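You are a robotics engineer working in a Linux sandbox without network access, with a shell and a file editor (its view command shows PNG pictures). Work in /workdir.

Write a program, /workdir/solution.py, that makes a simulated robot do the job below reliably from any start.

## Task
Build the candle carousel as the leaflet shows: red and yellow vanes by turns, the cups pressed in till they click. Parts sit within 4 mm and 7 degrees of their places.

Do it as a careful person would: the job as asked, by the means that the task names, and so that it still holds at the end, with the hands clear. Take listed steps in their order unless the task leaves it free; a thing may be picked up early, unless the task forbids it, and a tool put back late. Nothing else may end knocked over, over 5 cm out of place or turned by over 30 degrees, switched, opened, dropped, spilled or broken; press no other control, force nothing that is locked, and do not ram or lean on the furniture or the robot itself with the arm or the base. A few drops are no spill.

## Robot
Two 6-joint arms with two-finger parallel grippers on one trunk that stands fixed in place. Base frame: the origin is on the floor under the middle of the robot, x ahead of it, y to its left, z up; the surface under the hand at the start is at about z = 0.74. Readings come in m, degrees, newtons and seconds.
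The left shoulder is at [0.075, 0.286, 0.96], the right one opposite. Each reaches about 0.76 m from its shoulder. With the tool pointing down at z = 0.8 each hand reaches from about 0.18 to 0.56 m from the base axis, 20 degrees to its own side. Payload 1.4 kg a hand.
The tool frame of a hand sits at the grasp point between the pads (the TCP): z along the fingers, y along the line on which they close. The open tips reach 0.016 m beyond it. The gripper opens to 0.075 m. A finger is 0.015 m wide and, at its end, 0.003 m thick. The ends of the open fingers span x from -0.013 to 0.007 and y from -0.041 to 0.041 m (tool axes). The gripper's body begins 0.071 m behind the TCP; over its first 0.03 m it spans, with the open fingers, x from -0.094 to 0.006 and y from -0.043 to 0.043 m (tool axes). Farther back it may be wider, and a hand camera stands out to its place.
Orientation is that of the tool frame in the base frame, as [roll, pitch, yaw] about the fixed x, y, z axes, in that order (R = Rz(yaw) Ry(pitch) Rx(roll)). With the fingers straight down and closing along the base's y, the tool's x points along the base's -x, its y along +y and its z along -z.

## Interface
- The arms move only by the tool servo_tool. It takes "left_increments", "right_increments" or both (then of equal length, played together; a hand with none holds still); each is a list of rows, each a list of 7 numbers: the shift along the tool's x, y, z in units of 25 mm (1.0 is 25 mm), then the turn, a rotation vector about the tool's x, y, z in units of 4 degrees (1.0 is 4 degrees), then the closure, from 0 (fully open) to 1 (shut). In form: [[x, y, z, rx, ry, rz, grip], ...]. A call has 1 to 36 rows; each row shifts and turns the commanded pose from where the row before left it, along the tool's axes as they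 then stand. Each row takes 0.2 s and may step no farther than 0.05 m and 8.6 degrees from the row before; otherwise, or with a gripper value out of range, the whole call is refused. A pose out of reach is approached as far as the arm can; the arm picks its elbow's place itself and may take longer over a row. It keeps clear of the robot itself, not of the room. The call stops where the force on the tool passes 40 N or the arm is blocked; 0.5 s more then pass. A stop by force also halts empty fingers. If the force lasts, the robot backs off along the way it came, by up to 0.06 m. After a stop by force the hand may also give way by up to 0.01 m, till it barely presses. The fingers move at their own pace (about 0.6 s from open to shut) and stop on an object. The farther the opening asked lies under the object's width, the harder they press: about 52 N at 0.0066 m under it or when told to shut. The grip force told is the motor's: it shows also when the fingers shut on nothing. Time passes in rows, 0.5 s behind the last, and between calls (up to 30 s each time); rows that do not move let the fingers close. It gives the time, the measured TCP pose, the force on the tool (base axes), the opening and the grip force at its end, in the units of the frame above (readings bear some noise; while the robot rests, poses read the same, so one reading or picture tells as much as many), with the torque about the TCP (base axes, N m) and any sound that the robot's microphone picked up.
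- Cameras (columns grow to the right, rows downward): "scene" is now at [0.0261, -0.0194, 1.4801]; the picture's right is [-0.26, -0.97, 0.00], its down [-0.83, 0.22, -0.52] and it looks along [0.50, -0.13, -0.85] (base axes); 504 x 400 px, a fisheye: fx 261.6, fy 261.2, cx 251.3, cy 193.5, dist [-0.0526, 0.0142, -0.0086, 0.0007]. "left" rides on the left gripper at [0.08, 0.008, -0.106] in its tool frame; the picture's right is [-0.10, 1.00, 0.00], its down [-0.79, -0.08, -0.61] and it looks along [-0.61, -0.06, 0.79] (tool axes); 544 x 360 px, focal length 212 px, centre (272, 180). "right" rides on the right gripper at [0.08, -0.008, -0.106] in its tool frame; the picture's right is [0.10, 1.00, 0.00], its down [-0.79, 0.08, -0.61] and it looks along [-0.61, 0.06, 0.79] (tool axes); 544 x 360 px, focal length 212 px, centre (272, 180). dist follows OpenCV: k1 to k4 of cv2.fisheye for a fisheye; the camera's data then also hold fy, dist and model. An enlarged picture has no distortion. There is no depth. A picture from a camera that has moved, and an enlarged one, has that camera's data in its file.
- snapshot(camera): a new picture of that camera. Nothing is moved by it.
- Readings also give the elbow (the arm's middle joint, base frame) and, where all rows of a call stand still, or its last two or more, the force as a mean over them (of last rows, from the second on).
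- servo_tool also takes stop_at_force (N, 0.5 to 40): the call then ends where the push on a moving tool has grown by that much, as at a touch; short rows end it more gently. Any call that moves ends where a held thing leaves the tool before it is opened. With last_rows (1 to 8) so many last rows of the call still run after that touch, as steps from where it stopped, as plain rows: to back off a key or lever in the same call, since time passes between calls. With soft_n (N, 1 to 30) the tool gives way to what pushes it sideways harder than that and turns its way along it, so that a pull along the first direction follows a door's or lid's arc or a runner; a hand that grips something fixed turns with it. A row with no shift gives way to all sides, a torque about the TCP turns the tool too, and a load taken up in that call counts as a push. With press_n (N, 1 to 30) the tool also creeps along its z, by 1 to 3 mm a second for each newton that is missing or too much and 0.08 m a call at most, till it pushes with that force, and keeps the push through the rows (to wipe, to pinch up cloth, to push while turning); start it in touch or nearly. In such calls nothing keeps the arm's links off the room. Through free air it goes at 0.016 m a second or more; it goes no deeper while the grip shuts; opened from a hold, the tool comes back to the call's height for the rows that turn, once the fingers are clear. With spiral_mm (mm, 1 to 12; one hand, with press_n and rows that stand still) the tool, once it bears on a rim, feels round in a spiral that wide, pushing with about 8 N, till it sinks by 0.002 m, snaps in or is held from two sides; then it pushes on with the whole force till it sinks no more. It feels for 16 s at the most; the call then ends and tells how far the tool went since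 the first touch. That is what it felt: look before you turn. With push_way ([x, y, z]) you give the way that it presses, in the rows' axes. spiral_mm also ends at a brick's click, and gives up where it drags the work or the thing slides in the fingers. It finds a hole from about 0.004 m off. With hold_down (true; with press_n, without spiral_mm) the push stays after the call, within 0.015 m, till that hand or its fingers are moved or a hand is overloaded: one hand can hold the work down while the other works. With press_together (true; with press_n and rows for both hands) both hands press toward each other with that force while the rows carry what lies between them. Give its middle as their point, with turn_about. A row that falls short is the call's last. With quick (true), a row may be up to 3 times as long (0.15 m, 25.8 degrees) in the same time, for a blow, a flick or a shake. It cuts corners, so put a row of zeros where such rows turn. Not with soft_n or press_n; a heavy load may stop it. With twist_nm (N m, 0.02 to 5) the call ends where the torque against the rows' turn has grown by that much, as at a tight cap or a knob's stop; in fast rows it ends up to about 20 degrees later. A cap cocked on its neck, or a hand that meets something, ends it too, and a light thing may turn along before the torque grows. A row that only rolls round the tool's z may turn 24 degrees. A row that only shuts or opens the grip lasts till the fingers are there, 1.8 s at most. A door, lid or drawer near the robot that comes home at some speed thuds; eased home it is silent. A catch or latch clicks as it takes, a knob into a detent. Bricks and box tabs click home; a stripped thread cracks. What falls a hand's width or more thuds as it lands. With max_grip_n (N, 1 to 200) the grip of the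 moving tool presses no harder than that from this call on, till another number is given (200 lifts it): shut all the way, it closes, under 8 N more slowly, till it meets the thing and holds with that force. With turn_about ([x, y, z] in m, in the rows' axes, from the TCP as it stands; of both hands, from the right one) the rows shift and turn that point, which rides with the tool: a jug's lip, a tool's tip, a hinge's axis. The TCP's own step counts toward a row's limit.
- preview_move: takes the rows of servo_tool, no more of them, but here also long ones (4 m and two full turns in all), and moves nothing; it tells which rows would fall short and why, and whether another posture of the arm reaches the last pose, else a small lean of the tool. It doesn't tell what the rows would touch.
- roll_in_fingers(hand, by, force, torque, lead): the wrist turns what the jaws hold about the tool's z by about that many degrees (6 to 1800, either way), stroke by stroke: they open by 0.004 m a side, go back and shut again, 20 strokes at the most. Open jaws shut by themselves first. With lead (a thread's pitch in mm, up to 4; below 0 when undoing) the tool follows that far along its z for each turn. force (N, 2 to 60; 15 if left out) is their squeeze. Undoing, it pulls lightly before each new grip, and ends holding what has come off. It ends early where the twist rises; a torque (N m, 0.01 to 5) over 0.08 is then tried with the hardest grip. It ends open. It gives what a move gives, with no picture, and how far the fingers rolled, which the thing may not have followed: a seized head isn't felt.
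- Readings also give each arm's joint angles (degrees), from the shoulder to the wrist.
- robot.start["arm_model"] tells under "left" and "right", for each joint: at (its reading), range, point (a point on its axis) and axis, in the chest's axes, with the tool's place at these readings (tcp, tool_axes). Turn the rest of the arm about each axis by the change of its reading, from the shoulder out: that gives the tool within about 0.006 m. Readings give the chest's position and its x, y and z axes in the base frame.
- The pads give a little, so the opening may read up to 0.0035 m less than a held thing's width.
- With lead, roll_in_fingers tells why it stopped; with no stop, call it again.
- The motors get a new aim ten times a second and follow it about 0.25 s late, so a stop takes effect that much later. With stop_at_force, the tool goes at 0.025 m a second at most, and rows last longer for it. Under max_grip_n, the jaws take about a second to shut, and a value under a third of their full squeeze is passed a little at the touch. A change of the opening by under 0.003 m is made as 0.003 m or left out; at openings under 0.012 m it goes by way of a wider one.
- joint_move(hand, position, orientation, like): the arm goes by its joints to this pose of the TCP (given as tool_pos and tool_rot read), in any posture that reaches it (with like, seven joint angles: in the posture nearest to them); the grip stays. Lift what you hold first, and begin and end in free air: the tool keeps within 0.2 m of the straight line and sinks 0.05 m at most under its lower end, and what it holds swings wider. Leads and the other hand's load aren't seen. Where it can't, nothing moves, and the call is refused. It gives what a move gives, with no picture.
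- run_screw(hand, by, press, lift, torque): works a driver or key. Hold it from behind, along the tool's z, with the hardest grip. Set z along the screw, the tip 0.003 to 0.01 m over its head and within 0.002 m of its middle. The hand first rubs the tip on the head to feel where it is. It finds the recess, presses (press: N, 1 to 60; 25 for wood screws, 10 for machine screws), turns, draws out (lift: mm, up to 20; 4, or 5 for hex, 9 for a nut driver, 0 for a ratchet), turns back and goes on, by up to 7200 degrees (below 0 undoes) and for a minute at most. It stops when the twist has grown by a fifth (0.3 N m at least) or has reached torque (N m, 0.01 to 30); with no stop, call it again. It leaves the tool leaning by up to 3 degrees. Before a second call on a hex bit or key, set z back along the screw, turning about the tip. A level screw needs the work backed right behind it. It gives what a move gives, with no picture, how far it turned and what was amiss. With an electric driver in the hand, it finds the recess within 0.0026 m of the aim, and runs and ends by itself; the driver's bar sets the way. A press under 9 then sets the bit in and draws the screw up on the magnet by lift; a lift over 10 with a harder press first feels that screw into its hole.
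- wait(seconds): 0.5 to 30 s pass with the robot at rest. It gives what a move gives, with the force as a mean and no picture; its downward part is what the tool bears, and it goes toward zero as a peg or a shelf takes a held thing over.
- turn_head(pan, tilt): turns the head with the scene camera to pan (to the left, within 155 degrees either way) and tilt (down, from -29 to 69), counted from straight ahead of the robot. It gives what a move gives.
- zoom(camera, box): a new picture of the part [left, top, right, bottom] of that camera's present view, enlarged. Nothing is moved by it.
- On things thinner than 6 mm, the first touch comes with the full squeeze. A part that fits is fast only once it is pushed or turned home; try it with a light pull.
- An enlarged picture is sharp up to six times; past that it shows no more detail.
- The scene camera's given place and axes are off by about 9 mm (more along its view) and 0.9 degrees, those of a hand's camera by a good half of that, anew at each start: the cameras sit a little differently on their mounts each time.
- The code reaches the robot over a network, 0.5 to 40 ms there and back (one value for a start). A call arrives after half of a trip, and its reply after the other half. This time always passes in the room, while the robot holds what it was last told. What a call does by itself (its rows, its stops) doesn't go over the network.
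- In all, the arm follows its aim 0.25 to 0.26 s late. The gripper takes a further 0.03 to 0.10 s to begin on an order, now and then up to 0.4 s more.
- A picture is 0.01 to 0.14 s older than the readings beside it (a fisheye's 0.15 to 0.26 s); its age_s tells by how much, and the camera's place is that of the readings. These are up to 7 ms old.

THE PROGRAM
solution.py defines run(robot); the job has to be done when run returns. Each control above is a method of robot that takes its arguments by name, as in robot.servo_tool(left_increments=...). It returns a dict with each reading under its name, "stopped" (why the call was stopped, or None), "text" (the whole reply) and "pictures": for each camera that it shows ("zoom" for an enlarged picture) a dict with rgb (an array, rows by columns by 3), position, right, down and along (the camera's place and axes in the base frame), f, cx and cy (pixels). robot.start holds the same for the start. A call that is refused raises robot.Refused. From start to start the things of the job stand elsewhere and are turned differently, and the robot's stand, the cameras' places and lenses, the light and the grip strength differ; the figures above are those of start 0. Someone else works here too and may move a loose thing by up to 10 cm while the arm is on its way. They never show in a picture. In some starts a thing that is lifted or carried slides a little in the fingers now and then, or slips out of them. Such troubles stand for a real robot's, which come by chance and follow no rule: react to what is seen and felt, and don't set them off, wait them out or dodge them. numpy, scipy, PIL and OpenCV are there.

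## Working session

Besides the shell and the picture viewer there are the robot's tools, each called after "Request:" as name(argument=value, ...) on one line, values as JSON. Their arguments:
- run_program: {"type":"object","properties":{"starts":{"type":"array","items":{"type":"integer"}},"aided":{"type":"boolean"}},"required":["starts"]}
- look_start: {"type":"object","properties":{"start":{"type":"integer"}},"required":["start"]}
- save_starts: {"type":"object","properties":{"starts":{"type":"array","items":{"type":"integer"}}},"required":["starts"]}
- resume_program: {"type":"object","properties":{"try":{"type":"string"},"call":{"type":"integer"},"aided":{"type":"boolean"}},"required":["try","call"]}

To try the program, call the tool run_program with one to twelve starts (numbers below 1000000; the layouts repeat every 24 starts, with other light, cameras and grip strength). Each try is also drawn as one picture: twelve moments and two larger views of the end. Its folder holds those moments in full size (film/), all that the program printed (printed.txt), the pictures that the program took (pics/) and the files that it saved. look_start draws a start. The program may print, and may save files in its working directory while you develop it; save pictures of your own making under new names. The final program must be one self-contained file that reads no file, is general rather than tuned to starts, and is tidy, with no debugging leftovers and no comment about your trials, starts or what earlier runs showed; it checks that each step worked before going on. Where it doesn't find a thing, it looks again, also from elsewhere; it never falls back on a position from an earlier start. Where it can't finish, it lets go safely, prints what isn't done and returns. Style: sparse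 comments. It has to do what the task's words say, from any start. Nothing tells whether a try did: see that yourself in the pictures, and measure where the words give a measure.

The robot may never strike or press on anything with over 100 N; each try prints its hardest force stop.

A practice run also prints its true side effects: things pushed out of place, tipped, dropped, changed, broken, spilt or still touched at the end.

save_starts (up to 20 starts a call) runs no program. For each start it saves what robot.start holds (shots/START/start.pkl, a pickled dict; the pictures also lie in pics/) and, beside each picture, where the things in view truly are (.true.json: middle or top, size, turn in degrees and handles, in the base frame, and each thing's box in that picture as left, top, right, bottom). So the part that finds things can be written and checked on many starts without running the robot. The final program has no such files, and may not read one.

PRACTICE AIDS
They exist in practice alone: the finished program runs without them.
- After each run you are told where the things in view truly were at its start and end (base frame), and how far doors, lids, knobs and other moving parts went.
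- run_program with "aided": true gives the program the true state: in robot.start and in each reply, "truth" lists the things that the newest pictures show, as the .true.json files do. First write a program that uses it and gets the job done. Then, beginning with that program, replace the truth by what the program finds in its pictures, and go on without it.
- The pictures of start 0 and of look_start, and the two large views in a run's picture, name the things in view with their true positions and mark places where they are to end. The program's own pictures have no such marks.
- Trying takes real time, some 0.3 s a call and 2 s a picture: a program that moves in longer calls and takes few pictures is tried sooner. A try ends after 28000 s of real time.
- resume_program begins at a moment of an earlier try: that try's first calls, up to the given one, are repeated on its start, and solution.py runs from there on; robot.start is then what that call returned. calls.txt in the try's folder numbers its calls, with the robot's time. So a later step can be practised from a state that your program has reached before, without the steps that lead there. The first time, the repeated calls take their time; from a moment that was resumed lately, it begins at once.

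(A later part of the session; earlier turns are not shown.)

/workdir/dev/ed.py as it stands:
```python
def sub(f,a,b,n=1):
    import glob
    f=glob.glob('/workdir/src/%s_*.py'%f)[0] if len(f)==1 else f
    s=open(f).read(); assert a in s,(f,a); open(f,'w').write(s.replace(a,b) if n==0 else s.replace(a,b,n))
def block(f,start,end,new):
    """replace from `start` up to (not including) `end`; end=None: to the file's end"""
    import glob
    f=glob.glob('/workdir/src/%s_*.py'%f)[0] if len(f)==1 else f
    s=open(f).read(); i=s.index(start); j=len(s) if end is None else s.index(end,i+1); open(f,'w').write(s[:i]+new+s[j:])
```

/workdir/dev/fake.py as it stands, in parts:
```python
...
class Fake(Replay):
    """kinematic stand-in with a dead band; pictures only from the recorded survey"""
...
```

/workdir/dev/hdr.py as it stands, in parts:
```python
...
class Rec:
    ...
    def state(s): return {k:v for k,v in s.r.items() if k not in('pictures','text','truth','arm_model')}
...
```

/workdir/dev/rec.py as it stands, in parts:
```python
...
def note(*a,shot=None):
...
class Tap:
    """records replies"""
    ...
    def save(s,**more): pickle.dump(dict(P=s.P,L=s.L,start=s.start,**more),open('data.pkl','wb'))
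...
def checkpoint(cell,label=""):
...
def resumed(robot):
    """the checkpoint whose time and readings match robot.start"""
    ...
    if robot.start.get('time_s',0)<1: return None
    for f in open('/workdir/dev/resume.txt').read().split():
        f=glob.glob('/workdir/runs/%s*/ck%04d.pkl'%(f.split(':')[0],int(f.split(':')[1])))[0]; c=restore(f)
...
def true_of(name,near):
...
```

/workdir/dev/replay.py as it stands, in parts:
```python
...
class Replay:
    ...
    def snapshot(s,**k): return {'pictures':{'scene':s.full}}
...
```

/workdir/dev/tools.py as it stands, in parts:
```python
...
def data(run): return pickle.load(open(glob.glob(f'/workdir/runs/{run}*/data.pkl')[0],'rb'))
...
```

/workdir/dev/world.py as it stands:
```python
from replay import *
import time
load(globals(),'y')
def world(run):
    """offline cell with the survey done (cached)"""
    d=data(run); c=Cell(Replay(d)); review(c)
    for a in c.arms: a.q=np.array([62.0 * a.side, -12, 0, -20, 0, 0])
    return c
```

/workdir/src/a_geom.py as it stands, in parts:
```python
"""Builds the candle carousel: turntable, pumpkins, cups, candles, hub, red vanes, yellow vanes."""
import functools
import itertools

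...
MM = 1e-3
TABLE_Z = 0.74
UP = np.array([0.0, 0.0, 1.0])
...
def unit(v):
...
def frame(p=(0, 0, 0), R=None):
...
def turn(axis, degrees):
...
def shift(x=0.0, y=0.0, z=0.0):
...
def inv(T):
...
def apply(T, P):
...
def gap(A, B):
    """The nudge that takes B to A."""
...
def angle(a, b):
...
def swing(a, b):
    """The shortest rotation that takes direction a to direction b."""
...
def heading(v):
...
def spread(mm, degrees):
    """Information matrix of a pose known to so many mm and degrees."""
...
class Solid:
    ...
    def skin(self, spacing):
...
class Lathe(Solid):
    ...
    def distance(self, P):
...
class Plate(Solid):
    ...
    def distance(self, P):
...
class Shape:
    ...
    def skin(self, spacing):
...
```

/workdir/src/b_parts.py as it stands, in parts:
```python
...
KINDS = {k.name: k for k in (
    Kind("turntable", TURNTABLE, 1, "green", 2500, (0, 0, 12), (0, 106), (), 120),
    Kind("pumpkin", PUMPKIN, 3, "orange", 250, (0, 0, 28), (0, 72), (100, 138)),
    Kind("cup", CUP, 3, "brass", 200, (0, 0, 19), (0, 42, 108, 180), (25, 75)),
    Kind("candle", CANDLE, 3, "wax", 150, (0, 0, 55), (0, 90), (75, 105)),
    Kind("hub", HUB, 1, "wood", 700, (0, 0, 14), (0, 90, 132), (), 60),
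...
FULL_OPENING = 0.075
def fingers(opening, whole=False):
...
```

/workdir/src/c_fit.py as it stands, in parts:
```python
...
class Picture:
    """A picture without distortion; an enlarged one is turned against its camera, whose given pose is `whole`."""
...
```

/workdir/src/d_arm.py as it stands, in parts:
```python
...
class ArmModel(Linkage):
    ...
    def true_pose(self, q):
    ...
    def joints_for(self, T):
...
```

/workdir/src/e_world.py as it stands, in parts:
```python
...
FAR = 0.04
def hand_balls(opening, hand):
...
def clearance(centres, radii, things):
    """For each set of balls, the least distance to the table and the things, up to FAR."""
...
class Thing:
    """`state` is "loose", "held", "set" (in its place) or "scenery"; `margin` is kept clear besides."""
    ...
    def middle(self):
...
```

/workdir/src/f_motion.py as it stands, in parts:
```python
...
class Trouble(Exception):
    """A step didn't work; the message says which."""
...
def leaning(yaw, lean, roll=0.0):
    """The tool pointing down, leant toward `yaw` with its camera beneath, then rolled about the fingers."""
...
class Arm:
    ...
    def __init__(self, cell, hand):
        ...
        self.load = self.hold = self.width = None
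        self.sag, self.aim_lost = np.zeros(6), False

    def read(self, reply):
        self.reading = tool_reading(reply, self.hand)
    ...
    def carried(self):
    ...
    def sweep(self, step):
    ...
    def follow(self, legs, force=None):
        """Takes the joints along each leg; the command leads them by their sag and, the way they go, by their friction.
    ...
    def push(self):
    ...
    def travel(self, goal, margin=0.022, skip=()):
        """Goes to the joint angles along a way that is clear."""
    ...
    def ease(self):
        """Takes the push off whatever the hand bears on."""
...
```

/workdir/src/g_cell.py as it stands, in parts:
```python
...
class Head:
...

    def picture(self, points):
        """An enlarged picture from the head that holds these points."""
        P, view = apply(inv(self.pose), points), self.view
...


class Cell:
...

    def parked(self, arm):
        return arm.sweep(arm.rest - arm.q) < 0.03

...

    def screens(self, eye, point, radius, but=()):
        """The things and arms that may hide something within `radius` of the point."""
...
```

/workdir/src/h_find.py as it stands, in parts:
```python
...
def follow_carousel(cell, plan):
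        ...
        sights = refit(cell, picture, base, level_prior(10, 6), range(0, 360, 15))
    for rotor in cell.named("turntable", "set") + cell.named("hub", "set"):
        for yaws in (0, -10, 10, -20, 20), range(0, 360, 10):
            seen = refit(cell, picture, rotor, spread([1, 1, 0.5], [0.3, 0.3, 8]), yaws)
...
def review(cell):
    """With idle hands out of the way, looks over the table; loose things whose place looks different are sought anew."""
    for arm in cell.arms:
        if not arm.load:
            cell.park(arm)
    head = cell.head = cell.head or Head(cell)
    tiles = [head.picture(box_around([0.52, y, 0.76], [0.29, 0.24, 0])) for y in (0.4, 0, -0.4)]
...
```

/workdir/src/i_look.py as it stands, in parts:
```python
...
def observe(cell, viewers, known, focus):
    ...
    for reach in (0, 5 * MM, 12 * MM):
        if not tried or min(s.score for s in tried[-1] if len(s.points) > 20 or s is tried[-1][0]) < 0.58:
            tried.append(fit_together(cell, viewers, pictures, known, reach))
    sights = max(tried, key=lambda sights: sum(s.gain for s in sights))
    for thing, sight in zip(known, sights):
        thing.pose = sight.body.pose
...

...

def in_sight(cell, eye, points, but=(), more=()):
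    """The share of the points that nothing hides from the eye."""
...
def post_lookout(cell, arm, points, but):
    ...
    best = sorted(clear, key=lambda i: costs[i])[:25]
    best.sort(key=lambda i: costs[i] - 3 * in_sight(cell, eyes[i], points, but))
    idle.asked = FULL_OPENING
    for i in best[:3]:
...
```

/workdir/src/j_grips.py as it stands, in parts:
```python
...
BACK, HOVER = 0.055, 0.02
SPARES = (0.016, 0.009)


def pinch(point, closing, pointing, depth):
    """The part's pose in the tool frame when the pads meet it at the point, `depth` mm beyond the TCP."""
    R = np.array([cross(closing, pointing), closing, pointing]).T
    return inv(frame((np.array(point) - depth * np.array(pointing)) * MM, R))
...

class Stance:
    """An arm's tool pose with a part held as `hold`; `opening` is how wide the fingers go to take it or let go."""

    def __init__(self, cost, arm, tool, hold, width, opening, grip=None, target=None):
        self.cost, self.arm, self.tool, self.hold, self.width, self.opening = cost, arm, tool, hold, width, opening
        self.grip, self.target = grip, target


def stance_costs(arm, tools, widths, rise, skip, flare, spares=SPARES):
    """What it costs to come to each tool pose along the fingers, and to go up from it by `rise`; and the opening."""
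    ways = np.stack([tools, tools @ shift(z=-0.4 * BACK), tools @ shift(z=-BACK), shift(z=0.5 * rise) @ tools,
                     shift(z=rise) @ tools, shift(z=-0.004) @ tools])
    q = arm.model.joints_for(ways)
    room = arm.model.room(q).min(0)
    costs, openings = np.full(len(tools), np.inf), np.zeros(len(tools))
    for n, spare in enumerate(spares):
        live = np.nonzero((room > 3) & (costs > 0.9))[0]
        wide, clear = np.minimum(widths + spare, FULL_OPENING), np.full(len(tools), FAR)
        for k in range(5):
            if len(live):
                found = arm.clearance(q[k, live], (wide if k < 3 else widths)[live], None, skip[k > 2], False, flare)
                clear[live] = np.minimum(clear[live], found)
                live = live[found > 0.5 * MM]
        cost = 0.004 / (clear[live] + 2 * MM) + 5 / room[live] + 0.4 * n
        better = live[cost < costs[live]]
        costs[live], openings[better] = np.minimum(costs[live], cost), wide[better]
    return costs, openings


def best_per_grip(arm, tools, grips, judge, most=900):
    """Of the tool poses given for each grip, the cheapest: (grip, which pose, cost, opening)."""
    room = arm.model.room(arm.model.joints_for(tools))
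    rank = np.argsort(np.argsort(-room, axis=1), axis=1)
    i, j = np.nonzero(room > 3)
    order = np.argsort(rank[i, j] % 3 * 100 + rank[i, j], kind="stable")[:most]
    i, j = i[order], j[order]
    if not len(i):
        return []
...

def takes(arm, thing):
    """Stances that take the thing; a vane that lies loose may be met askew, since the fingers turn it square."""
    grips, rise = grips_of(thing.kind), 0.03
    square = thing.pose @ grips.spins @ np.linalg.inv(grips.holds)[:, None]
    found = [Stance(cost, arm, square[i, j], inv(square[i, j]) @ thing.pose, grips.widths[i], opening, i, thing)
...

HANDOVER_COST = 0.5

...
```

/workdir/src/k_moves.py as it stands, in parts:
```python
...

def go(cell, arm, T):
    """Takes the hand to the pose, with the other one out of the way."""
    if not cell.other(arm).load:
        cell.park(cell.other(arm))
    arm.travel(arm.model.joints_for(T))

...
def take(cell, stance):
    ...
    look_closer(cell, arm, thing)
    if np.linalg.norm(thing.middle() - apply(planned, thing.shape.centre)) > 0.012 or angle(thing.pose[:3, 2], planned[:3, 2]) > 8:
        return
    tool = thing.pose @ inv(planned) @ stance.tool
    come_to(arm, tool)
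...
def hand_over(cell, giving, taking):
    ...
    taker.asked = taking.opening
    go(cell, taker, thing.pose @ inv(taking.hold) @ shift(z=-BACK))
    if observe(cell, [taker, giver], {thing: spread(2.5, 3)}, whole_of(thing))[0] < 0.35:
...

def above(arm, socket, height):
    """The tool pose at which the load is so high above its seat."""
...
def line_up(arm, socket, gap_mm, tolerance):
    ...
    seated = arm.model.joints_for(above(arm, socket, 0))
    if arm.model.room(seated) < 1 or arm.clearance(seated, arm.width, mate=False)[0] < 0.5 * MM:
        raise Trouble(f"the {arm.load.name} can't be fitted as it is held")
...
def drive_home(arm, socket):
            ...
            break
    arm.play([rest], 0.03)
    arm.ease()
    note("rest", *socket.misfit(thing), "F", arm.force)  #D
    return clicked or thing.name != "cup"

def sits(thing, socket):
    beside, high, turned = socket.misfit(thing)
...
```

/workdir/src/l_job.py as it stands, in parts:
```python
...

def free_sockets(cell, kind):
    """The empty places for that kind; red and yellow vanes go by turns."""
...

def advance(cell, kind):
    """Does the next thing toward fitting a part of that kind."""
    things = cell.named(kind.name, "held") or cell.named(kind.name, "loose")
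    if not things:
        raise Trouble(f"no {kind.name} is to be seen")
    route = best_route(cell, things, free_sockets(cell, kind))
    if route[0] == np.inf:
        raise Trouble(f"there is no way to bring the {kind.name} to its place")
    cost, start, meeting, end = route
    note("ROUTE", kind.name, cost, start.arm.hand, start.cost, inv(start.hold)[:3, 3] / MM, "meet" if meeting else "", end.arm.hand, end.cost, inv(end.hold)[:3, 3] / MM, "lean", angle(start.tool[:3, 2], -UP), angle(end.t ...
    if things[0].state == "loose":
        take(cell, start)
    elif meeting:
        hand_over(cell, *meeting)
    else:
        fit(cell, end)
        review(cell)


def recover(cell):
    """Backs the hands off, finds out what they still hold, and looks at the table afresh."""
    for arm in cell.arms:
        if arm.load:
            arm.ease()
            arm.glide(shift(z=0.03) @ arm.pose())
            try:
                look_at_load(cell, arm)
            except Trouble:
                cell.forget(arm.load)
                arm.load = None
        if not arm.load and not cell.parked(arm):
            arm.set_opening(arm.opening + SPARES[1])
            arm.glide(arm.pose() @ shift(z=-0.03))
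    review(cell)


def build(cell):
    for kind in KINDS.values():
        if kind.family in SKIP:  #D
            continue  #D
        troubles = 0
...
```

View /tmp/m.png

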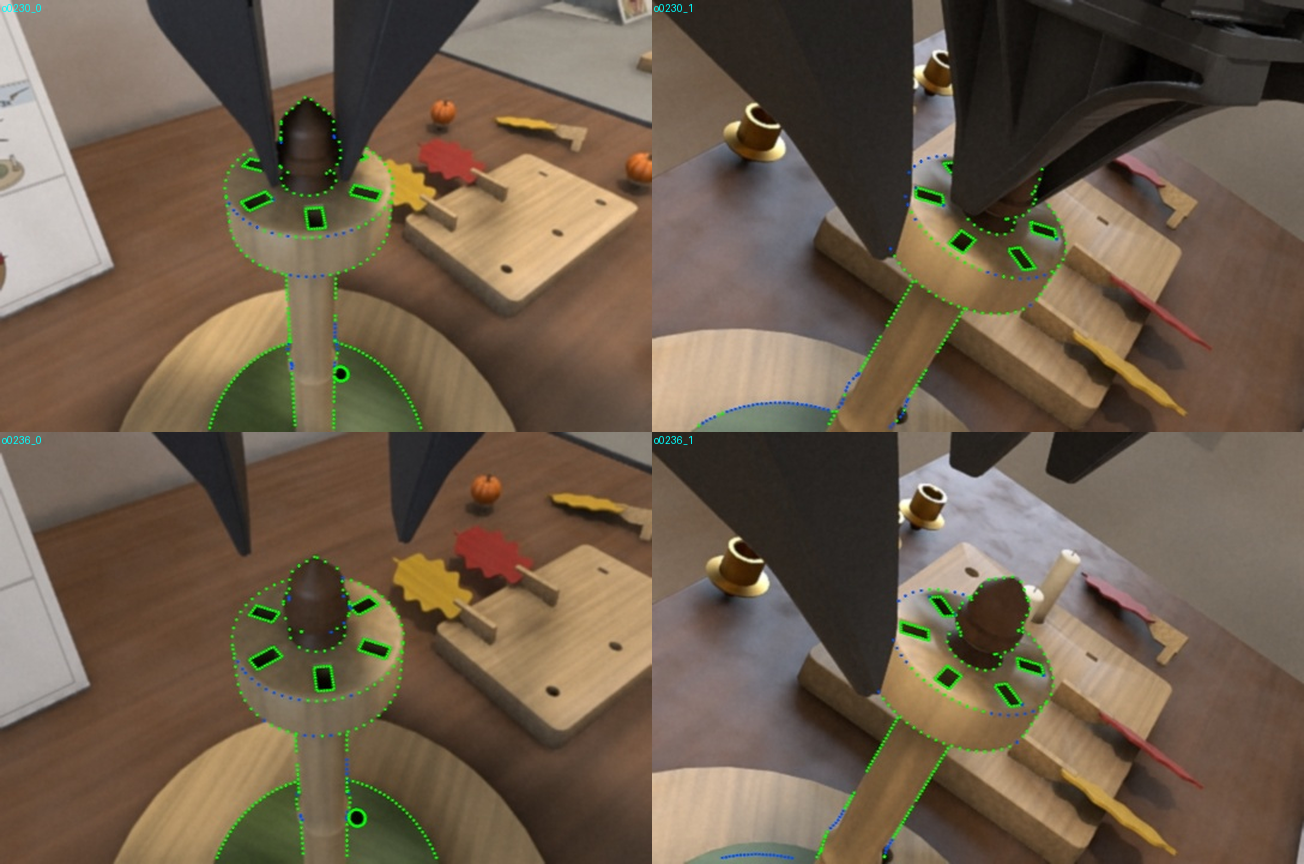

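```bash
cd /workdir/dev; cat > /tmp/e.py <<'E'
import sys; sys.path.insert(0,'/workdir/dev')
from ed import *
sub('a','import functools\n','import contextlib\nimport functools\n')
# ---- arm
sub('f','''        self.sag, self.aim_lost = np.zeros(6), False

    def read''','''        self.sag, self.aim_lost, self.failures = np.zeros(6), False, []

    def read''')
sub('f','''    def picture(self, points):
        """An enlarged picture from the hand''','''    def retreat(self):
        """Leaves whatever the hand is near, by the clearest of a few short moves."""
        self.ease()
        for _ in range(5):
            now, load = self.pose(), self.carried()
            if self.clearance(self.q, self.opening, load)[0] > 0.012:
                return
            ways = unit([UP, -now[:3, 2], UP - now[:3, 2], UP - 0.3 * now[:3, 2]])
            q = self.model.joints_for(np.array([[shift(*(way * d)) @ now for way in ways] for d in (0.006, 0.012, 0.024)]))
            able = np.nonzero(self.model.room(q).min(0) > 0)[0]
            if not len(able):
                return
            clear = [self.clearance(q[:, i], self.opening, load).mean() + 0.005 * (i == (load is None)) for i in able]
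            self.glide(shift(*(0.024 * ways[able[np.argmax(clear)]])) @ now, 0.013)

    def picture(self, points):
        """An enlarged picture from the hand''')
# ---- cell
block('g','    def parked(self, arm):','    def screens(','''    @contextlib.contextmanager
    def supposing(self, thing, pose):
        """Has the thing stand elsewhere for a while, in thought."""
        before, thing.pose = thing.pose, pose
        self.settle([thing] if thing.state == "set" else [])
        try:
            yield
        finally:
            thing.pose = before
            self.settle([thing] if thing.state == "set" else [])

    def turned(self, degrees):
        turntable = self.named("turntable", "set")[0]
        return self.supposing(turntable, turntable.pose @ turn("z", degrees))

    def park(self, arm):
        """Takes the arm aside; a load stays low over the table."""
        goal = arm.rest
        if arm.load:
            q = arm.model.joints_for(np.array([shift(x, y * arm.side, z) @ leaning(10 * arm.side, 30) for z in np.arange(0.85, 1.1, 0.04)
                                               for x, y in ((0.4, 0.4), (0.45, 0.34), (0.37, 0.32), (0.48, 0.42))]))
            q = q[arm.model.room(q) > 6]
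            q[:, 5] = arm.q[5]
            goal = q[np.argmax(np.minimum(arm.clearance(q, arm.opening, arm.carried(), mate=False), 0.03))]
        if arm.sweep(goal - arm.q) > 0.03:
            arm.travel(goal)

''')
sub('h','''    for arm in cell.arms:
        if not arm.load:
            cell.park(arm)
    head =''','''    for arm in sorted(cell.arms, key=lambda arm: arm.load is not None):
        cell.park(arm)
    head =''')
sub('h','With idle hands out of the way','With the hands out of the way')
sub('h','''    for rotor in cell.named("turntable", "set") + cell.named("hub", "set"):
        for yaws in''','''    rotors = cell.named("turntable", "set") + cell.named("hub", "set")
    for rotor, yaw in [(rotor, heading(rotor.pose[:, 0])) for rotor in rotors]:
        rotor.pose = rotor.pose @ turn("z", yaw - heading(rotor.pose[:, 0]))
        cell.settle([rotor])
        for yaws in''')
# ---- looking
sub('i','''    sights = max(tried, key=lambda sights: sum(s.gain for s in sights))
    for thing, sight in zip(known, sights):''','''    sights = max(tried, key=lambda sights: sum(s.gain + 0.05 * len(s.points) * s.spacing * (sights is tried[0]) for s in sights))
    for thing, sight in zip(known, sights):''')
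sub('i','''        if not tried or min(s.score for s in tried[-1] if len(s.points) > 20 or s is tried[-1][0]) < 0.58:''',
'''        if not tried or min((s.score for s in tried[-1] if len(s.points) > 20), default=0) < 0.58:''')
sub('i','''    best.sort(key=lambda i: costs[i] - 3 * in_sight(cell, eyes[i], points, but))
''','''    own = fingers(FULL_OPENING, True)
    best.sort(key=lambda i: costs[i] - 3 * in_sight(cell, eyes[i], points, but, [Thing("fingers", own, idle.model.true_pose(q[i]))]))
''')
sub('i','''def in_sight(cell''','''def look_around(cell, kind):
    """Seeks missing parts with the hands' cameras, from places that see past the carousel."""
    for x, y in ((0.6, 0.1), (0.45, 0.35), (0.62, 0.3), (0.4, 0.05)):
        for arm in cell.arms:
            q = outlooks(arm, np.array([x, y * arm.side, TABLE_Z]), (0.3, 0.42), (-10, 45))
            q = q[(arm.model.true_pose(q) @ arm.mount)[:, 2, 2] < -0.7]
            q = q[arm.clearance(q, FULL_OPENING, mate=False) >= FAR] if len(q) else q
            if len(q) and not arm.load:
                cell.park(cell.other(arm))
                arm.asked = FULL_OPENING
                arm.travel(q[np.argmin(arm.sweep(q - arm.q))])
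                cell.call("wait", seconds=0.5)
                picture = Picture(cell.robot.snapshot(camera=arm.hand)["pictures"][arm.hand], arm.gains)
                search(cell, arm, Plan([picture], arm.camera()))
                if cell.named(kind.name, "loose"):
                    return


def in_sight(cell''')
# ---- grips
block('j','class Stance:','def best_per_grip','''class Stance:
    """An arm's tool pose with a part held as `hold`; `opening` is how wide the fingers go to take it or let go,
    and `crank` how far the carousel has to be turned first."""

    def __init__(self, cost, arm, tool, hold, width, opening, grip=None, target=None):
        self.cost, self.arm, self.tool, self.hold, self.width, self.opening = cost, arm, tool, hold, width, opening
        self.grip, self.target, self.crank = grip, target, 0


def like_failures(arm, tools):
    """How many of the poses at which this arm had trouble each tool pose resembles."""
    return sum((np.linalg.norm(tools[:, :3, 3] - T[:3, 3], axis=1) < 0.02)
               & (np.linalg.norm(tools[:, :3, :3] - T[:3, :3], axis=(1, 2)) < 0.45) for T in arm.failures)


def stance_costs(arm, tools, widths, rise, skip, flare, spares=SPARES):
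    """What it costs to come to each tool pose along the fingers, and to go up from it by `rise`; and the opening."""
    ways = np.stack([tools, tools @ shift(z=-0.4 * BACK), tools @ shift(z=-BACK), tools, shift(z=0.5 * rise) @ tools,
                     shift(z=rise) @ tools, shift(z=-0.004) @ tools])
    q = arm.model.joints_for(ways)
    room = arm.model.room(q).min(0)
    costs, openings = np.full(len(tools), np.inf), np.zeros(len(tools))
    for n, spare in enumerate(spares):
        live = np.nonzero((room > 3) & (costs > 0.9))[0]
        wide, clear = np.minimum(widths + spare, FULL_OPENING), np.full(len(tools), FAR)
        for k in range(6):
            if len(live):
                found = arm.clearance(q[k, live], (wide if k < 3 else widths)[live], None, skip[k > 2], False, flare)
                clear[live] = np.minimum(clear[live], found)
                live = live[found > 0.5 * MM]
        cost = 0.004 / (clear[live] + 2 * MM) + 5 / room[live] + 0.4 * n
        better = live[cost < costs[live]]
        costs[live], openings[better] = np.minimum(costs[live], cost), wide[better]
    return costs + 0.5 * like_failures(arm, tools), openings


''')
sub('j','''def takes(arm, thing):
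    """Stances that take the thing; a vane that lies loose may be met askew, since the fingers turn it square."""
    grips, rise = grips_of(thing.kind), 0.03
''','''def takes(arm, thing, grips):
    """Stances that take the thing; a vane that lies loose may be met askew, since the fingers turn it square."""
    rise = 0.03
''')
block('j','HANDOVER_COST = 0.5',None,'''def arc(cell, T, degrees):
    """The tool pose with its tip carried round the carousel's axis."""
    tip = apply(T, TIP)
    return shift(*(apply(cell.base.pose @ turn("z", degrees) @ inv(cell.base.pose), tip) - tip)) @ T


def best_crank(cell, degrees):
    """Where shut fingers can begin to push a vane or a pumpkin round by that much: a stance, or None."""
    axis, sense, random, found = cell.base.pose[:3, 3], np.sign(degrees), np.random.default_rng(0), []
    levers = cell.named("vane", "set") or cell.named("pumpkin", "set")
    stations = [(0, BACK), (0, 0.4 * BACK), *((a, 0) for a in np.linspace(0, degrees, 6)), (degrees, 0.4 * BACK), (degrees, BACK)]
    for arm in [arm for arm in cell.arms if levers and not arm.load]:
        facing = heading(axis - arm.model.root[:3, 3])
        leans = np.array([leaning(facing + yaw, lean, 130 * roll ** 3) @ frame(-TIP)
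                          for yaw, lean, roll in random.uniform([-45, 0, -1], [45, 60, 1], (60, 3))])
        spots = [(lever, heading(lever.pose[:3, 3] - axis) - sense * behind, radius, height)
                 for lever in levers for radius, height, behind in LEVERS[lever.kind.family]]
        at, radius, height = np.array([(a, r * MM, lever.pose[2, 3] + h * MM) for lever, a, r, h in spots]).T
        tools = np.tile(leans, (len(stations), len(spots), 1, 1, 1))
        along = np.zeros(tools.shape[1:3])
        for k, (turned, back) in enumerate(stations):
            a = np.radians(at + turned)
            tools[k, ..., :3, 3] += np.c_[axis[0] + radius * np.cos(a), axis[1] + radius * np.sin(a), height][:, None]
            tools[k] = tools[k] @ shift(z=-back)
            along += np.abs(np.c_[-np.sin(a), np.cos(a)] @ leans[:, :2, 2].T) / len(stations)
        tools = tools.reshape(len(stations), -1, 4, 4)
        q = arm.model.joints_for(tools)
        room = arm.model.room(q).min(0)
        costs = 5 / np.maximum(room, 1) + along.ravel() + 0.5 * like_failures(arm, tools[2])
        live = np.array([i for i in np.argsort(costs) if room[i] > 5][:80], int)
        clear = np.full(len(costs), FAR)
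        for k, (turned, _) in enumerate(stations):
            if len(live):
                with cell.turned(turned):
                    clear[live] = np.minimum(clear[live], arm.clearance(q[k, live], 0.0, mate=False, flare=0.04))
                live = live[clear[live] > 3 * MM]
        found += [Stance(costs[i] + 0.006 / clear[i], arm, tools[2, i], None, 0.0, 0.0, target=spots[i // len(leans)][0]) for i in live]
    return min(found, key=lambda s: s.cost, default=None)


def ends_of(cell, arm, thing, grips, sockets, cranks):
    """For each grip the cheapest stance that fits the thing, with the carousel as it stands or turned."""
    found = puts(arm, thing, grips, sockets)
    for degrees in cranks:
        with cell.turned(degrees):
            for stance in puts(arm, thing, grips, sockets):
                stance.cost, stance.crank = stance.cost + CRANK_COST + abs(degrees) / 500, degrees
                found.append(stance)
    return {s.grip: s for s in sorted(found, key=lambda s: -s.cost)}


def free_spots(cell, thing):
    """A few places on the table, apart from each other, with the most room around them."""
    P = np.array([(x, y, TABLE_Z + 0.015) for x in np.arange(0.34, 0.55, 0.02) for y in np.arange(-0.44, 0.45, 0.02)])
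    room = np.min([t.shape.distance(apply(inv(t.pose), P)) for t in cell.things if t is not thing], 0)
    worth, spots = np.minimum(room, thing.shape.radius + 0.05) - 0.06 * np.abs(P[:, 1]), []
    for i in np.argsort(-worth):
        if room[i] > thing.shape.radius + 0.005 and all(np.linalg.norm(P[i] - spot) > 0.14 for spot in spots):
            spots.append(P[i])
    return spots[:4]


def resting_poses(cell, thing):
    poses = []
    for spot, (roll, pitch) in itertools.product(free_spots(cell, thing), thing.kind.rests):
        for yaw in range(0, 360, 360 if roll in (0, 180) else 40):
            pose = frame(spot) @ turn("z", yaw) @ turn("y", pitch) @ turn("x", roll) @ frame(-thing.shape.centre)
            poses.append(lay(cell, thing.shape, pose, spot + UP))
    return poses


def held_grip(arm):
    return Grips(arm.load.kind, [(arm.hold, arm.width, 0.0)])


class Route:
    """From a stance that takes a part to one that fits it, by way of a `meeting` of the hands or a `stop` on the table."""

    def __init__(self, cost=np.inf, start=None, end=None, meeting=None, stop=None):
        self.cost, self.start, self.end, self.meeting, self.stop = cost, start, end, meeting, stop


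def by_handover(cell, starts, ends, best):
    if min(s.cost for s in starts) + HANDOVER_COST + 1 > best.cost:
        return best
    pairs = sorted(((s.cost + e.cost + HANDOVER_COST, s, e) for s in starts for e in ends(cell.other(s.arm)).values()),
                   key=lambda p: p[0])
    if len(pairs) > 21:
        pairs = pairs[:20] + [pairs[i] for i in np.unique(np.geomspace(20, len(pairs) - 1, 250).astype(int))]
    for cost, start, end in pairs:
        if cost + 0.55 < best.cost:
            meeting = meet(start.target, start, end)
            if meeting and cost + meeting[0].cost < best.cost:
                best = Route(cost + meeting[0].cost, start, end, meeting=meeting)
    return best


def by_table(cell, starts, ends, best):
    """Lays the part down where it can be taken better; failing that, anywhere."""
    if min(s.cost for s in starts) + STOP_COST + 2 > best.cost:
        return best
    thing = min(starts, key=lambda s: s.cost).target
    for pose in resting_poses(cell, thing):
        with cell.supposing(thing, pose):
            there = {arm: takes(arm, thing, grips_of(thing.kind)) for arm in cell.arms}
            onward = min([s.cost + ends(arm)[s.grip].cost for arm in cell.arms for s in there[arm] if s.grip in ends(arm)]
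                         + [20 + cell.random.random()])
            stops = {(s.arm, s.grip): s for arm in cell.arms
                     for s in reversed(takes(arm, thing, held_grip(arm)) if arm.load is thing else there[arm])}
        for start in starts:
            stop = stops.get((start.arm, start.grip)) if start.target is thing else None
            if stop and start.cost + stop.cost + STOP_COST + onward < best.cost:
                best = Route(start.cost + stop.cost + STOP_COST + onward, start, stop=stop)
    return best


def best_route(cell, things, sockets):
    """The cheapest way to bring one of the things to a socket."""
    thing, grips, cranks = things[0], grips_of(things[0].kind), []
    if sockets and thing.kind.family in LEVERS:
        senses = [sense for sense in (1, -1) if best_crank(cell, 30 * sense)]
        most = {1: 360, 2: 260}.get(len(sockets), 160) // max(len(senses), 1)
        cranks = [sense * degrees for sense in senses for degrees in range(20, most + 1, 20)]

    @functools.lru_cache(None)
    def ends(arm, as_held=False):
        return ends_of(cell, arm, thing, held_grip(arm) if as_held else grips, sockets, cranks) if sockets else {}

    starts = [Stance(0.0, arm, arm.pose(), arm.hold, arm.width, None, 0, thing) for arm in cell.arms if arm.load is thing]
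    starts = starts or [s for t in things for arm in cell.arms for s in takes(arm, t, grips)]
    best = Route()
    for start in sorted(starts, key=lambda s: s.cost):
        end = start.cost + 0.3 < best.cost and ends(start.arm, start.arm.load is thing).get(start.grip)
        if end and start.cost + end.cost < best.cost:
            best = Route(start.cost + end.cost, start, end)
    return by_table(cell, starts, ends, by_handover(cell, starts, ends, best)) if starts else best
''')
sub('j','''SPARES = (0.016, 0.009)
''','''SPARES = (0.016, 0.009)
CRANK_COST, HANDOVER_COST, STOP_COST = 0.35, 0.7, 0.5
TIP = np.array([0, 0, 0.01])
# Where the fingertips push the carousel round: mm from its axis, mm over the part's foot, degrees behind the part.
LEVERS = {"vane": [(73, 15, 30), (93, 15, 28)], "pumpkin": [(48, 30, 48)]}
''')
# ---- moves
sub('k','''    if not cell.other(arm).load:
        cell.park(cell.other(arm))
    arm.travel(arm.model.joints_for(T))''','''    cell.park(cell.other(arm))
    arm.travel(arm.model.joints_for(T))''')
sub('k','''    go(cell, taker, thing.pose @ inv(taking.hold) @ shift(z=-BACK))''','''    taker.travel(taker.model.joints_for(thing.pose @ inv(taking.hold) @ shift(z=-BACK)))''')
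sub('k','''    if np.linalg.norm(thing.middle() - apply(planned, thing.shape.centre)) > 0.012 or angle(thing.pose[:3, 2], planned[:3, 2]) > 8:
        return
''','''    if thing.kind.family != "vane":
        thing.pose = frame(thing.pose[:3, 3], swing(planned[:3, 2], thing.pose[:3, 2]) @ planned[:3, :3])
    moved = gap(thing.pose @ frame(thing.shape.centre), planned @ frame(thing.shape.centre))
    if np.linalg.norm(moved[:3]) > 0.012 or np.linalg.norm(moved[3:]) > np.radians(8):
        return
''')
sub('k','''def above(arm''','''def lay_down(cell, stance):
    arm, thing = stance.arm, stance.arm.load

    def over_table(height):
        lowest = apply(stance.tool @ arm.hold, thing.shape.skin(0.004))[:, 2].min()
        return shift(z=max(TABLE_Z - lowest, 0) + height) @ stance.tool

    go(cell, arm, over_table(0.03))
    look_at_load(cell, arm)
    arm.glide(over_table(0.004), 0.015)
    arm.step(over_table(-0.001), force=np.zeros(3))
    thing.state, thing.look = "loose", None
    let_go(arm, stance.opening)
    cell.forget(thing)
    review(cell)


def crank(cell, degrees):
    """Pushes the carousel round with shut fingertips, as far toward that as one stroke goes."""
    for stroke in np.clip(degrees, -80, 80) * np.array([1, 0.7]).tolist() + [np.clip(degrees, -30, 30)]:
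        stance = best_crank(cell, stroke)
        if stance:
            break
    else:
        raise Trouble("the carousel can't be turned")
    arm, lever, sense = stance.arm, stance.target, np.sign(stroke)
    note("CRANK", degrees, stroke, arm.hand, stance.cost, lever.name, stance.tool[:3, 3], angle(stance.tool[:3, 2], -UP))  #D
    balls, radii = hand_balls(0.0, arm.hand)
    with cell.turned(stroke):
        gaps = [(lever.shape.distance(apply(inv(lever.pose) @ arc(cell, stance.tool, stroke + sense * a), balls)) - radii).min()
                for a in range(40)]
    play = sense * np.argmax(np.array(gaps) < 0)
    with attempt(stance):
        arm.asked = 0.0
        go(cell, arm, stance.tool @ shift(z=-BACK))
        come_to(arm, stance.tool)
        stops = [arm.pose()] + [arc(cell, stance.tool, a) for a in np.linspace(0, stroke + play, int(abs(stroke + play) / 6) + 2)[1:]]
        why = arm.follow([arm.leg(b, TIP, a) for a, b in zip(stops, stops[1:])])
        turntable = cell.named("turntable", "set")[0]
        turntable.pose = turntable.pose @ turn("z", stroke)
        cell.settle([turntable])
        if why or arm.push() > 8:
            raise Trouble("the carousel doesn't turn")
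        arm.step(arc(cell, stance.tool, stroke))
        arm.glide(arm.pose() @ shift(z=-BACK))
    review(cell)


def above(arm''')
sub('k','''np.clip(degrees, -80, 80) * np.array([1, 0.7]).tolist() + [np.clip(degrees, -30, 30)]''','''(np.clip(degrees, -most, most) for most in (80, 60, 40, 30))''')
sub('k','''def go(cell''','''@contextlib.contextmanager
def attempt(*stances):
    """Remembers stances at which there was trouble, so that others are tried next."""
    try:
        yield
    except Trouble:
        for stance in stances:
            stance.arm.failures.append(stance.tool)
        raise


def go(cell''')
sub('k','''mate=False)[0] < 0.5 * MM:''','''mate=False)[0] < -MM:''')
sub('k','''    arm.play([rest], 0.03)
    arm.ease()
''','''    if thing.name == "cup":
        arm.play([rest], 0.02)
    arm.ease()
''')
block('k','def sits(thing',None,'''def sits(thing, socket, slack=0.0):
    beside, high, turned = socket.misfit(thing)
    return beside < 3 and abs(high) < 3 + slack and turned < 6 + slack


def fit(cell, stance):
    arm, socket, thing = stance.arm, stance.target, stance.arm.load
    go(cell, arm, shift(z=socket.depth + HOVER) @ stance.tool)
    line_up(arm, socket, 14, 2)
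    lookout = post_lookout(cell, arm, socket.rim(), [thing, socket.parent])
    sight_socket(cell, arm, lookout, socket)
    for _ in range(5):
        line_up(arm, socket, 6, 1.2)
        sight_socket(cell, arm, lookout, socket, 0.5)
        line_up(arm, socket, 2, 0.6)
        if enter(arm, socket) and drive_home(arm, socket):
            if thing.name == "cup":
                break
            sight_socket(cell, arm, lookout, socket)
            if sits(thing, socket, 1.5):
                break
        arm.ease()
        arm.glide(shift(z=socket.depth + 0.007 - socket.misfit(thing)[1] * MM) @ arm.pose(), 0.012)
    else:
        raise Trouble(f"the {thing.name} doesn't go into its place")
    seat_in(cell, thing, socket)
    let_go(arm, stance.opening)
    scores = observe(cell, [arm, lookout], {socket.parent: standing(socket.parent), thing: spread(2, 3)}, whole_of(thing))
    note("final", *socket.misfit(thing), true_of(thing.name, thing.middle()))  #D
    if scores[1] < 0.3:
        cell.forget(thing)
        raise Trouble(f"the {thing.name} didn't stay in its place")
    if not sits(thing, socket) and thing.name != "cup":
        thing.state, thing.parent, thing.socket, thing.look = "loose", None, None, None
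        raise Trouble(f"the {thing.name} doesn't sit right")
    seat_in(cell, thing, socket)


def seat_in(cell, thing, socket):
    yaw = 0 if thing.kind.family == "vane" else heading((inv(socket.pose()) @ thing.pose)[:, 0])
    thing.state, thing.parent, thing.socket, thing.holder = "set", socket.parent, socket, None
    thing.pose = socket.pose() @ turn("z", yaw)
    thing.seat = socket.seat @ turn("z", yaw)
''')
sub('k','''    seat_in(cell, thing, socket)
    let_go''','''    seat_in(thing, socket)
    let_go''')
sub('k','''    seat_in(cell, thing, socket)


def seat_in(cell, thing, socket):''','''    seat_in(thing, socket)


def seat_in(thing, socket):''')
block('l','def advance(cell',None,'''def advance(cell, kind):
    """Does the next thing toward fitting a part of that kind."""
    if not cell.named(kind.name, "held") + cell.named(kind.name, "loose"):
        look_around(cell, kind)
    things = cell.named(kind.name, "held") or cell.named(kind.name, "loose")
    if not things:
        raise Trouble(f"no {kind.name} is to be seen")
    route = best_route(cell, things, free_sockets(cell, kind))
    if not route.start:
        raise Trouble(f"there is no way to bring the {kind.name} to its place")
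    start, end = route.start, route.end or route.stop  #D
    note("ROUTE", kind.name, route.cost, things[0].state, start.arm.hand, start.cost, inv(start.hold)[:3, 3] / MM, "meet" if route.meeting else "stop" if route.stop else "", end.arm.hand, end.cost, end.crank, "lean", angle(start.tool[:3, 2], -UP), angle(end.tool[:3, 2], -UP))  #D
    if route.end and route.end.crank:
        crank(cell, route.end.crank)
    elif things[0].state == "loose":
        with attempt(route.start):
            take(cell, route.start)
    elif route.meeting:
        with attempt(*route.meeting):
            hand_over(cell, *route.meeting)
    elif route.stop:
        with attempt(route.stop):
            lay_down(cell, route.stop)
    else:
        with attempt(route.end):
            fit(cell, route.end)
        review(cell)


def recover(cell):
    """Backs the hands off, finds out what they still hold, and looks at the table afresh."""
    for arm in sorted(cell.arms, key=lambda arm: arm.load is not None):
        with contextlib.suppress(Trouble):
            if arm.load and arm.opening < arm.width - 0.007:
                cell.forget(arm.load)
                arm.load = None
            if not arm.load and arm.asked < arm.opening - 0.001:
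                arm.set_opening(arm.opening + SPARES[1])
            arm.retreat()
        if arm.load:
            try:
                look_at_load(cell, arm)
            except Trouble:
                cell.forget(arm.load)
                arm.load = None
                arm.set_opening(arm.opening + SPARES[1])
    review(cell)


def undone(cell):
    return [kind for kind in KINDS.values() if len(cell.named(kind.name, "set")) < kind.count
            and kind.family not in SKIP  #D
            ]


def build(cell):
    """Fits the parts in the leaflet's order; gives up when there has been no headway for long."""
    most, patience, troubled = 0, PATIENCE, False
    while undone(cell) and patience > 0:
        try:
            if troubled:
                recover(cell)
            checkpoint(cell)  #D
            held = cell.named("", "held")
            if held or undone(cell):
                advance(cell, held[0].kind if held else undone(cell)[0])
            troubled = False
        except Trouble as trouble:
            print(trouble)
            note("TROUBLE", trouble)  #D
            troubled = True
        patience -= 1
        if len(cell.named("", "set")) > most:
            most, patience = len(cell.named("", "set")), PATIENCE


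def finish(cell):
    """Lays down whatever is still held, and takes the hands clear."""
    for arm in cell.arms:
        with contextlib.suppress(Trouble):
            arm.retreat()
            if arm.load:
                route = best_route(cell, [arm.load], [])
                if route.stop:
                    lay_down(cell, route.stop)
    for arm in cell.arms:
        with contextlib.suppress(Trouble):
            cell.park(arm)


def get_ready(cell):
    for chances_left in (2, 1, 0):
        try:
            review(cell)
            for arm in cell.arms:
                calibrate(cell, arm)
            return
        except Trouble:
            if not chances_left:
                raise


def run(robot):
    cell = Cell(robot)
    try:
        get_ready(cell)
        build(cell)
    except Trouble as trouble:
        print(trouble)
    finish(cell)
    missing = [f"{kind.count - len(cell.named(kind.name, 'set'))} x {kind.name}" for kind in undone(cell)]
    print("Not fitted: " + ", ".join(missing) if missing else "The carousel is built.")
''')
sub('l','''def free_sockets''','''PATIENCE = 24


def free_sockets''')
E
python3 /tmp/e.py
cat > x_main.py <<'E'
SKIP=()
def run(robot):
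    global SKIP
    robot=Tap(robot); c=resumed(robot); t0=time.process_time()
    SKIP=open('/workdir/dev/skip.txt').read().split()
    try:
        if not c:
            c=Cell(robot); get_ready(c)
        build(c); finish(c)
        print({k:len(c.named(k,'set')) for k in KINDS},'cpu %d'%(time.process_time()-t0))
    finally: robot.save()
E
cat > t_fake.py <<'E'
from fake import *
import world as W
W.SKIP=[a[1:] for a in sys.argv if a[0]=='-']; V='v' in sys.argv
def quiet(*a,**k):
    if V or a[0].isupper() and 'held' not in a[3:4]: note(*a)
W.note=quiet; W.true_of=lambda *a:None
W.Arm.give=lambda s,f:np.zeros(6)
real_review=review
def offline(run):
    r=Fake(data(run)); c=Cell(r); real_review(c)
    W.review=lambda cell:[cell.park(a) for a in cell.arms]
    W.observe=lambda cell,viewers,known,focus:np.ones(len(known))
    W.look_closer=W.look_at_load=lambda *a:None
    def close(s,t): r.width[s.arm.hand]=s.width; close_on(s,t)
    def let(a,o): r.width[a.hand]=0; let_go(a,o)
    def down(cell,s):
        t=s.arm.load; note('LAY',t.name,s.tool[:3,3],angle((s.tool@s.hold)[:3,2],UP)); lay_down(cell,s); t.pose=lay(cell,t.shape,t.pose,t.middle()+UP); cell.things.append(t)
    W.close_on,W.let_go,W.lay_down=close,let,down
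    st=r.servo_tool
    def servo(**k):
        out=st(**k); out['text']='snap'; return out
    r.servo_tool=servo
    return r,c
W.PATIENCE=8
if __name__=='__main__':
  for run in [a for a in sys.argv[1:] if a[0]=='0']:
    r,c=offline(run); t0=time.time(); build(c); print(run,{k:len(c.named(k,'set')) for k in KINDS},r.calls,'calls',r.state['time_s'],'s; cpu',time.time()-t0)
E
export OMP_NUM_THREADS=1 OPENBLAS_NUM_THREADS=1
(python3 t_fake.py 013_start3 013_start8 2>&1 | cut -c1-170) > /tmp/a.txt 2>&1 & python3 t_fake.py 013_start6 013_start11 2>&1 | cut -c1-170 > /tmp/b.txt; wait; cat /tmp/a.txt /tmp/b.txt | grep -v "candle\|turntable 1\.\|hub 2"
```

```text
  ROUTE pumpkin 1.25 loose right 0.49 [-6.0 -3.4 32.8]  right 0.76 0 lean 50.10 50.00
  ROUTE pumpkin 1.32 loose right 0.51 [-3.4 -6.0 32.8]  right 0.81 0 lean 50.04 50.00
  ROUTE pumpkin 1.89 loose right 0.54 [-6.5 -2.4 32.8]  right 1.35 -120 lean 50.09 50.00
  CRANK -120 -80 left 0.98 pumpkin [0.44 0.05 0.81] 30.77
  ROUTE pumpkin 1.73 loose right 0.54 [-6.5 -2.4 32.8]  right 1.19 -40 lean 50.09 50.00
  CRANK -40 -40 right 0.76 pumpkin [0.48 0.03 0.81] 25.45
  ROUTE pumpkin 1.30 loose right 0.54 [-6.5 -2.4 32.8]  right 0.76 0 lean 50.09 50.00
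  ROUTE cup 1.15 loose left 0.49 [0.8 -4.4 35.8]  left 0.66 0 lean 29.99 30.00
  ROUTE cup 1.19 loose left 0.50 [0.0 -4.5 35.8]  left 0.69 0 lean 30.11 30.00
  ROUTE cup 1.38 loose left 0.58 [-2.0 5.4 34.9]  left 0.81 0 lean 39.94 40.00
  ROUTE hub 1.84 loose left 0.59 [1.5 2.7 36.5]  left 1.25 0 lean 20.15 20.00
  ROUTE red vane 1.06 loose right 0.78 [53.6 -2.4 28.6]  right 0.29 0 lean 62.07 61.51
  ROUTE red vane 3.04 loose left 1.31 [8.5 -0.0 33.5]  left 1.73 -100 lean 28.88 30.00
  CRANK -100 -80 left 1.05 red vane [0.57 0.09 0.97] 35.17
  ROUTE red vane 2.59 loose left 1.31 [8.5 -0.0 33.5]  left 1.28 0 lean 28.88 30.00
  ROUTE red vane 3.28 loose left 1.91 [11.1 0.0 32.4]  left 1.37 0 lean 49.20 40.00
  ROUTE yellow vane 2.47 loose right 0.74 [71.6 -2.4 28.6]  right 1.73 0 lean 61.04 61.51
  ROUTE yellow vane 2.66 loose right 0.90 [-4.4 0.0 31.1] meet left 0.60 0 lean 51.94 70.96
  ROUTE yellow vane 3.04 loose left 1.35 [8.5 0.0 33.5]  left 1.69 -80 lean 28.88 30.00
  CRANK -80 -80 left 0.84 yellow vane [0.40 0.03 0.97] 31.52
  ROUTE yellow vane 2.53 loose left 1.35 [8.5 0.0 33.5]  left 1.18 0 lean 28.88 30.00
  ROUTE pumpkin 1.23 loose right 0.48 [-4.4 5.3 32.8]  right 0.75 0 lean 50.07 50.00
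  ROUTE pumpkin 1.33 loose left 0.57 [0.0 5.8 33.9]  left 0.76 0 lean 39.99 40.00
  ROUTE pumpkin 1.90 loose right 0.72 [-6.0 3.4 32.8]  right 1.17 -20 lean 54.28 50.00
  CRANK -20 -20 right 0.67 pumpkin [0.48 -0.07 0.81] 28.34
  ROUTE pumpkin 1.51 loose right 0.72 [-6.0 3.4 32.8]  right 0.78 0 lean 54.28 50.00
  ROUTE cup 1.17 loose left 0.50 [-0.8 4.4 35.8]  left 0.67 0 lean 30.05 30.00
  ROUTE cup 1.27 loose left 0.58 [-0.0 6.9 33.8]  left 0.69 0 lean 7.37 50.00
  ROUTE cup 1.94 loose right 1.27 [6.5 2.4 33.8]  right 0.67 0 lean 49.83 50.00
  ROUTE red vane 2.26 loose left 1.03 [6.9 -0.0 32.4]  left 1.23 0 lean 47.16 40.00
  ROUTE red vane 2.91 loose left 1.20 [0.9 0.0 35.4] meet right 0.54 0 lean 38.60 70.96
  ROUTE red vane 3.75 loose right 1.83 [-5.5 0.0 29.5] meet left 0.83 100 lean 42.53 63.93
  CRANK 100 80 right 0.93 red vane [0.39 0.01 0.97] 24.42
  ROUTE red vane 3.27 loose right 1.83 [-5.5 0.0 29.5] meet left 0.35 0 lean 42.53 63.93
  ROUTE yellow vane 2.66 loose right 1.44 [15.1 0.0 35.4]  right 1.21 0 lean 66.15 40.00
  ROUTE yellow vane 2.78 loose left 1.55 [6.9 0.0 32.4]  left 1.22 0 lean 38.67 40.00
there is no way to bring the yellow vane to its place
  TROUBLE there is no way to bring the yellow vane to its place
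there is no way to bring the yellow vane to its place
  TROUBLE there is no way to bring the yellow vane to its place
there is no way to bring the yellow vane to its place
  TROUBLE there is no way to bring the yellow vane to its place
there is no way to bring the yellow vane to its place
  TROUBLE there is no way to bring the yellow vane to its place
there is no way to bring the yellow vane to its place
  TROUBLE there is no way to bring the yellow vane to its place
there is no way to bring the yellow vane to its place
  TROUBLE there is no way to bring the yellow vane to its place
there is no way to bring the yellow vane to its place
  TROUBLE there is no way to bring the yellow vane to its place
there is no way to bring the yellow vane to its place
  TROUBLE there is no way to bring the yellow vane to its place
  ROUTE pumpkin 1.28 loose right 0.51 [-5.3 -4.4 32.8]  right 0.77 0 lean 50.11 50.00
  ROUTE pumpkin 1.36 loose right 0.57 [-3.4 -6.0 32.8]  right 0.78 0 lean 49.99 50.00
  ROUTE pumpkin 2.60 loose right 0.71 [0.0 6.9 32.8]  right 1.89 60 lean 21.47 50.00
  CRANK 60 60 right 0.82 pumpkin [0.45 0.02 0.81] 23.28
  ROUTE pumpkin 2.13 loose right 0.71 [0.0 6.9 32.8]  right 1.42 0 lean 21.47 50.00
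  ROUTE cup 1.15 loose left 0.49 [-0.8 -4.4 35.8]  left 0.67 0 lean 30.02 30.00
  ROUTE cup 1.20 loose left 0.50 [-3.4 -2.9 35.8]  left 0.71 0 lean 30.03 30.00
  ROUTE cup 1.45 loose right 0.78 [-2.4 -6.5 33.8]  right 0.67 0 lean 49.83 50.00
  ROUTE red vane 1.00 loose right 0.69 [53.6 -2.4 28.6]  right 0.31 0 lean 62.04 61.51
  ROUTE red vane 2.30 loose left 0.86 [-3.1 0.0 32.4] meet right 0.33 0 lean 46.89 67.12
  ROUTE red vane 3.21 loose left 1.32 [6.9 0.0 32.4]  left 1.89 -140 lean 38.82 40.00
  CRANK -140 -80 right 0.83 red vane [0.49 -0.11 0.97] 34.14
  ROUTE red vane 3.05 loose left 1.32 [6.9 0.0 32.4]  left 1.73 -60 lean 38.82 40.00
  CRANK -60 -60 left 0.77 red vane [0.40 -0.02 0.97] 26.57
  ROUTE red vane 2.58 loose left 1.32 [6.9 0.0 32.4]  left 1.26 0 lean 38.82 40.00
  ROUTE yellow vane 2.19 loose right 1.00 [6.9 0.0 32.4]  right 1.19 0 lean 46.18 40.00
  ROUTE yellow vane 2.56 loose left 1.11 [2.1 0.0 34.8] meet right 0.36 0 lean 9.26 70.96
  ROUTE yellow vane 3.74 loose right 2.03 [-6.3 0.0 27.8] meet left 0.48 0 lean 52.52 70.96
  ROUTE pumpkin 1.25 loose right 0.49 [-6.0 -3.4 32.8]  right 0.76 0 lean 50.13 50.00
  ROUTE pumpkin 1.35 loose left 0.61 [0.0 6.9 32.8]  left 0.75 0 lean 50.00 50.00
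  ROUTE pumpkin 1.79 loose right 0.62 [-2.4 -6.5 32.8]  right 1.16 -20 lean 49.98 50.00
  CRANK -20 -20 right 0.69 pumpkin [0.50 -0.01 0.81] 28.34
  ROUTE pumpkin 1.40 loose right 0.62 [-2.4 -6.5 32.8]  right 0.77 0 lean 49.98 50.00
  ROUTE cup 1.21 loose left 0.55 [-0.8 4.4 35.8]  left 0.66 0 lean 29.98 30.00
  ROUTE cup 1.25 loose left 0.55 [-0.8 -4.4 35.8]  left 0.70 0 lean 30.10 30.00
  ROUTE cup 2.90 loose left 1.19 [5.3 4.4 33.8]  left 1.72 0 lean 37.35 50.00
  ROUTE red vane 0.98 loose right 0.67 [53.6 -2.4 28.6]  right 0.30 0 lean 62.01 61.51
  ROUTE red vane 2.86 loose left 0.98 [2.1 -0.0 34.8] meet right 0.65 0 lean 9.33 84.94
  ROUTE red vane 3.03 loose left 1.30 [6.9 0.0 32.4]  left 1.74 -100 lean 38.94 40.00
  CRANK -100 -80 left 0.85 red vane [0.44 -0.03 0.97] 26.57
  ROUTE red vane 2.53 loose left 1.30 [6.9 0.0 32.4]  left 1.23 0 lean 38.94 40.00
  ROUTE yellow vane 1.68 loose right 0.77 [89.6 -2.4 28.6]  right 0.90 0 lean 61.19 61.51
  ROUTE yellow vane 2.98 loose left 1.28 [6.9 0.0 32.4]  left 1.70 -80 lean 38.88 40.00
  CRANK -80 -80 left 0.85 red vane [0.43 0.09 0.97] 26.57
  ROUTE yellow vane 2.47 loose left 1.28 [6.9 0.0 32.4]  left 1.19 0 lean 38.88 40.00
there is no way to bring the yellow vane to its place
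  TROUBLE there is no way to bring the yellow vane to its place
there is no way to bring the yellow vane to its place
  TROUBLE there is no way to bring the yellow vane to its place
there is no way to bring the yellow vane to its place
  TROUBLE there is no way to bring the yellow vane to its place
there is no way to bring the yellow vane to its place
  TROUBLE there is no way to bring the yellow vane to its place
there is no way to bring the yellow vane to its place
  TROUBLE there is no way to bring the yellow vane to its place
there is no way to bring the yellow vane to its place
  TROUBLE there is no way to bring the yellow vane to its place
there is no way to bring the yellow vane to its place
  TROUBLE there is no way to bring the yellow vane to its place
there is no way to bring the yellow vane to its place
  TROUBLE there is no way to bring the yellow vane to its place
```

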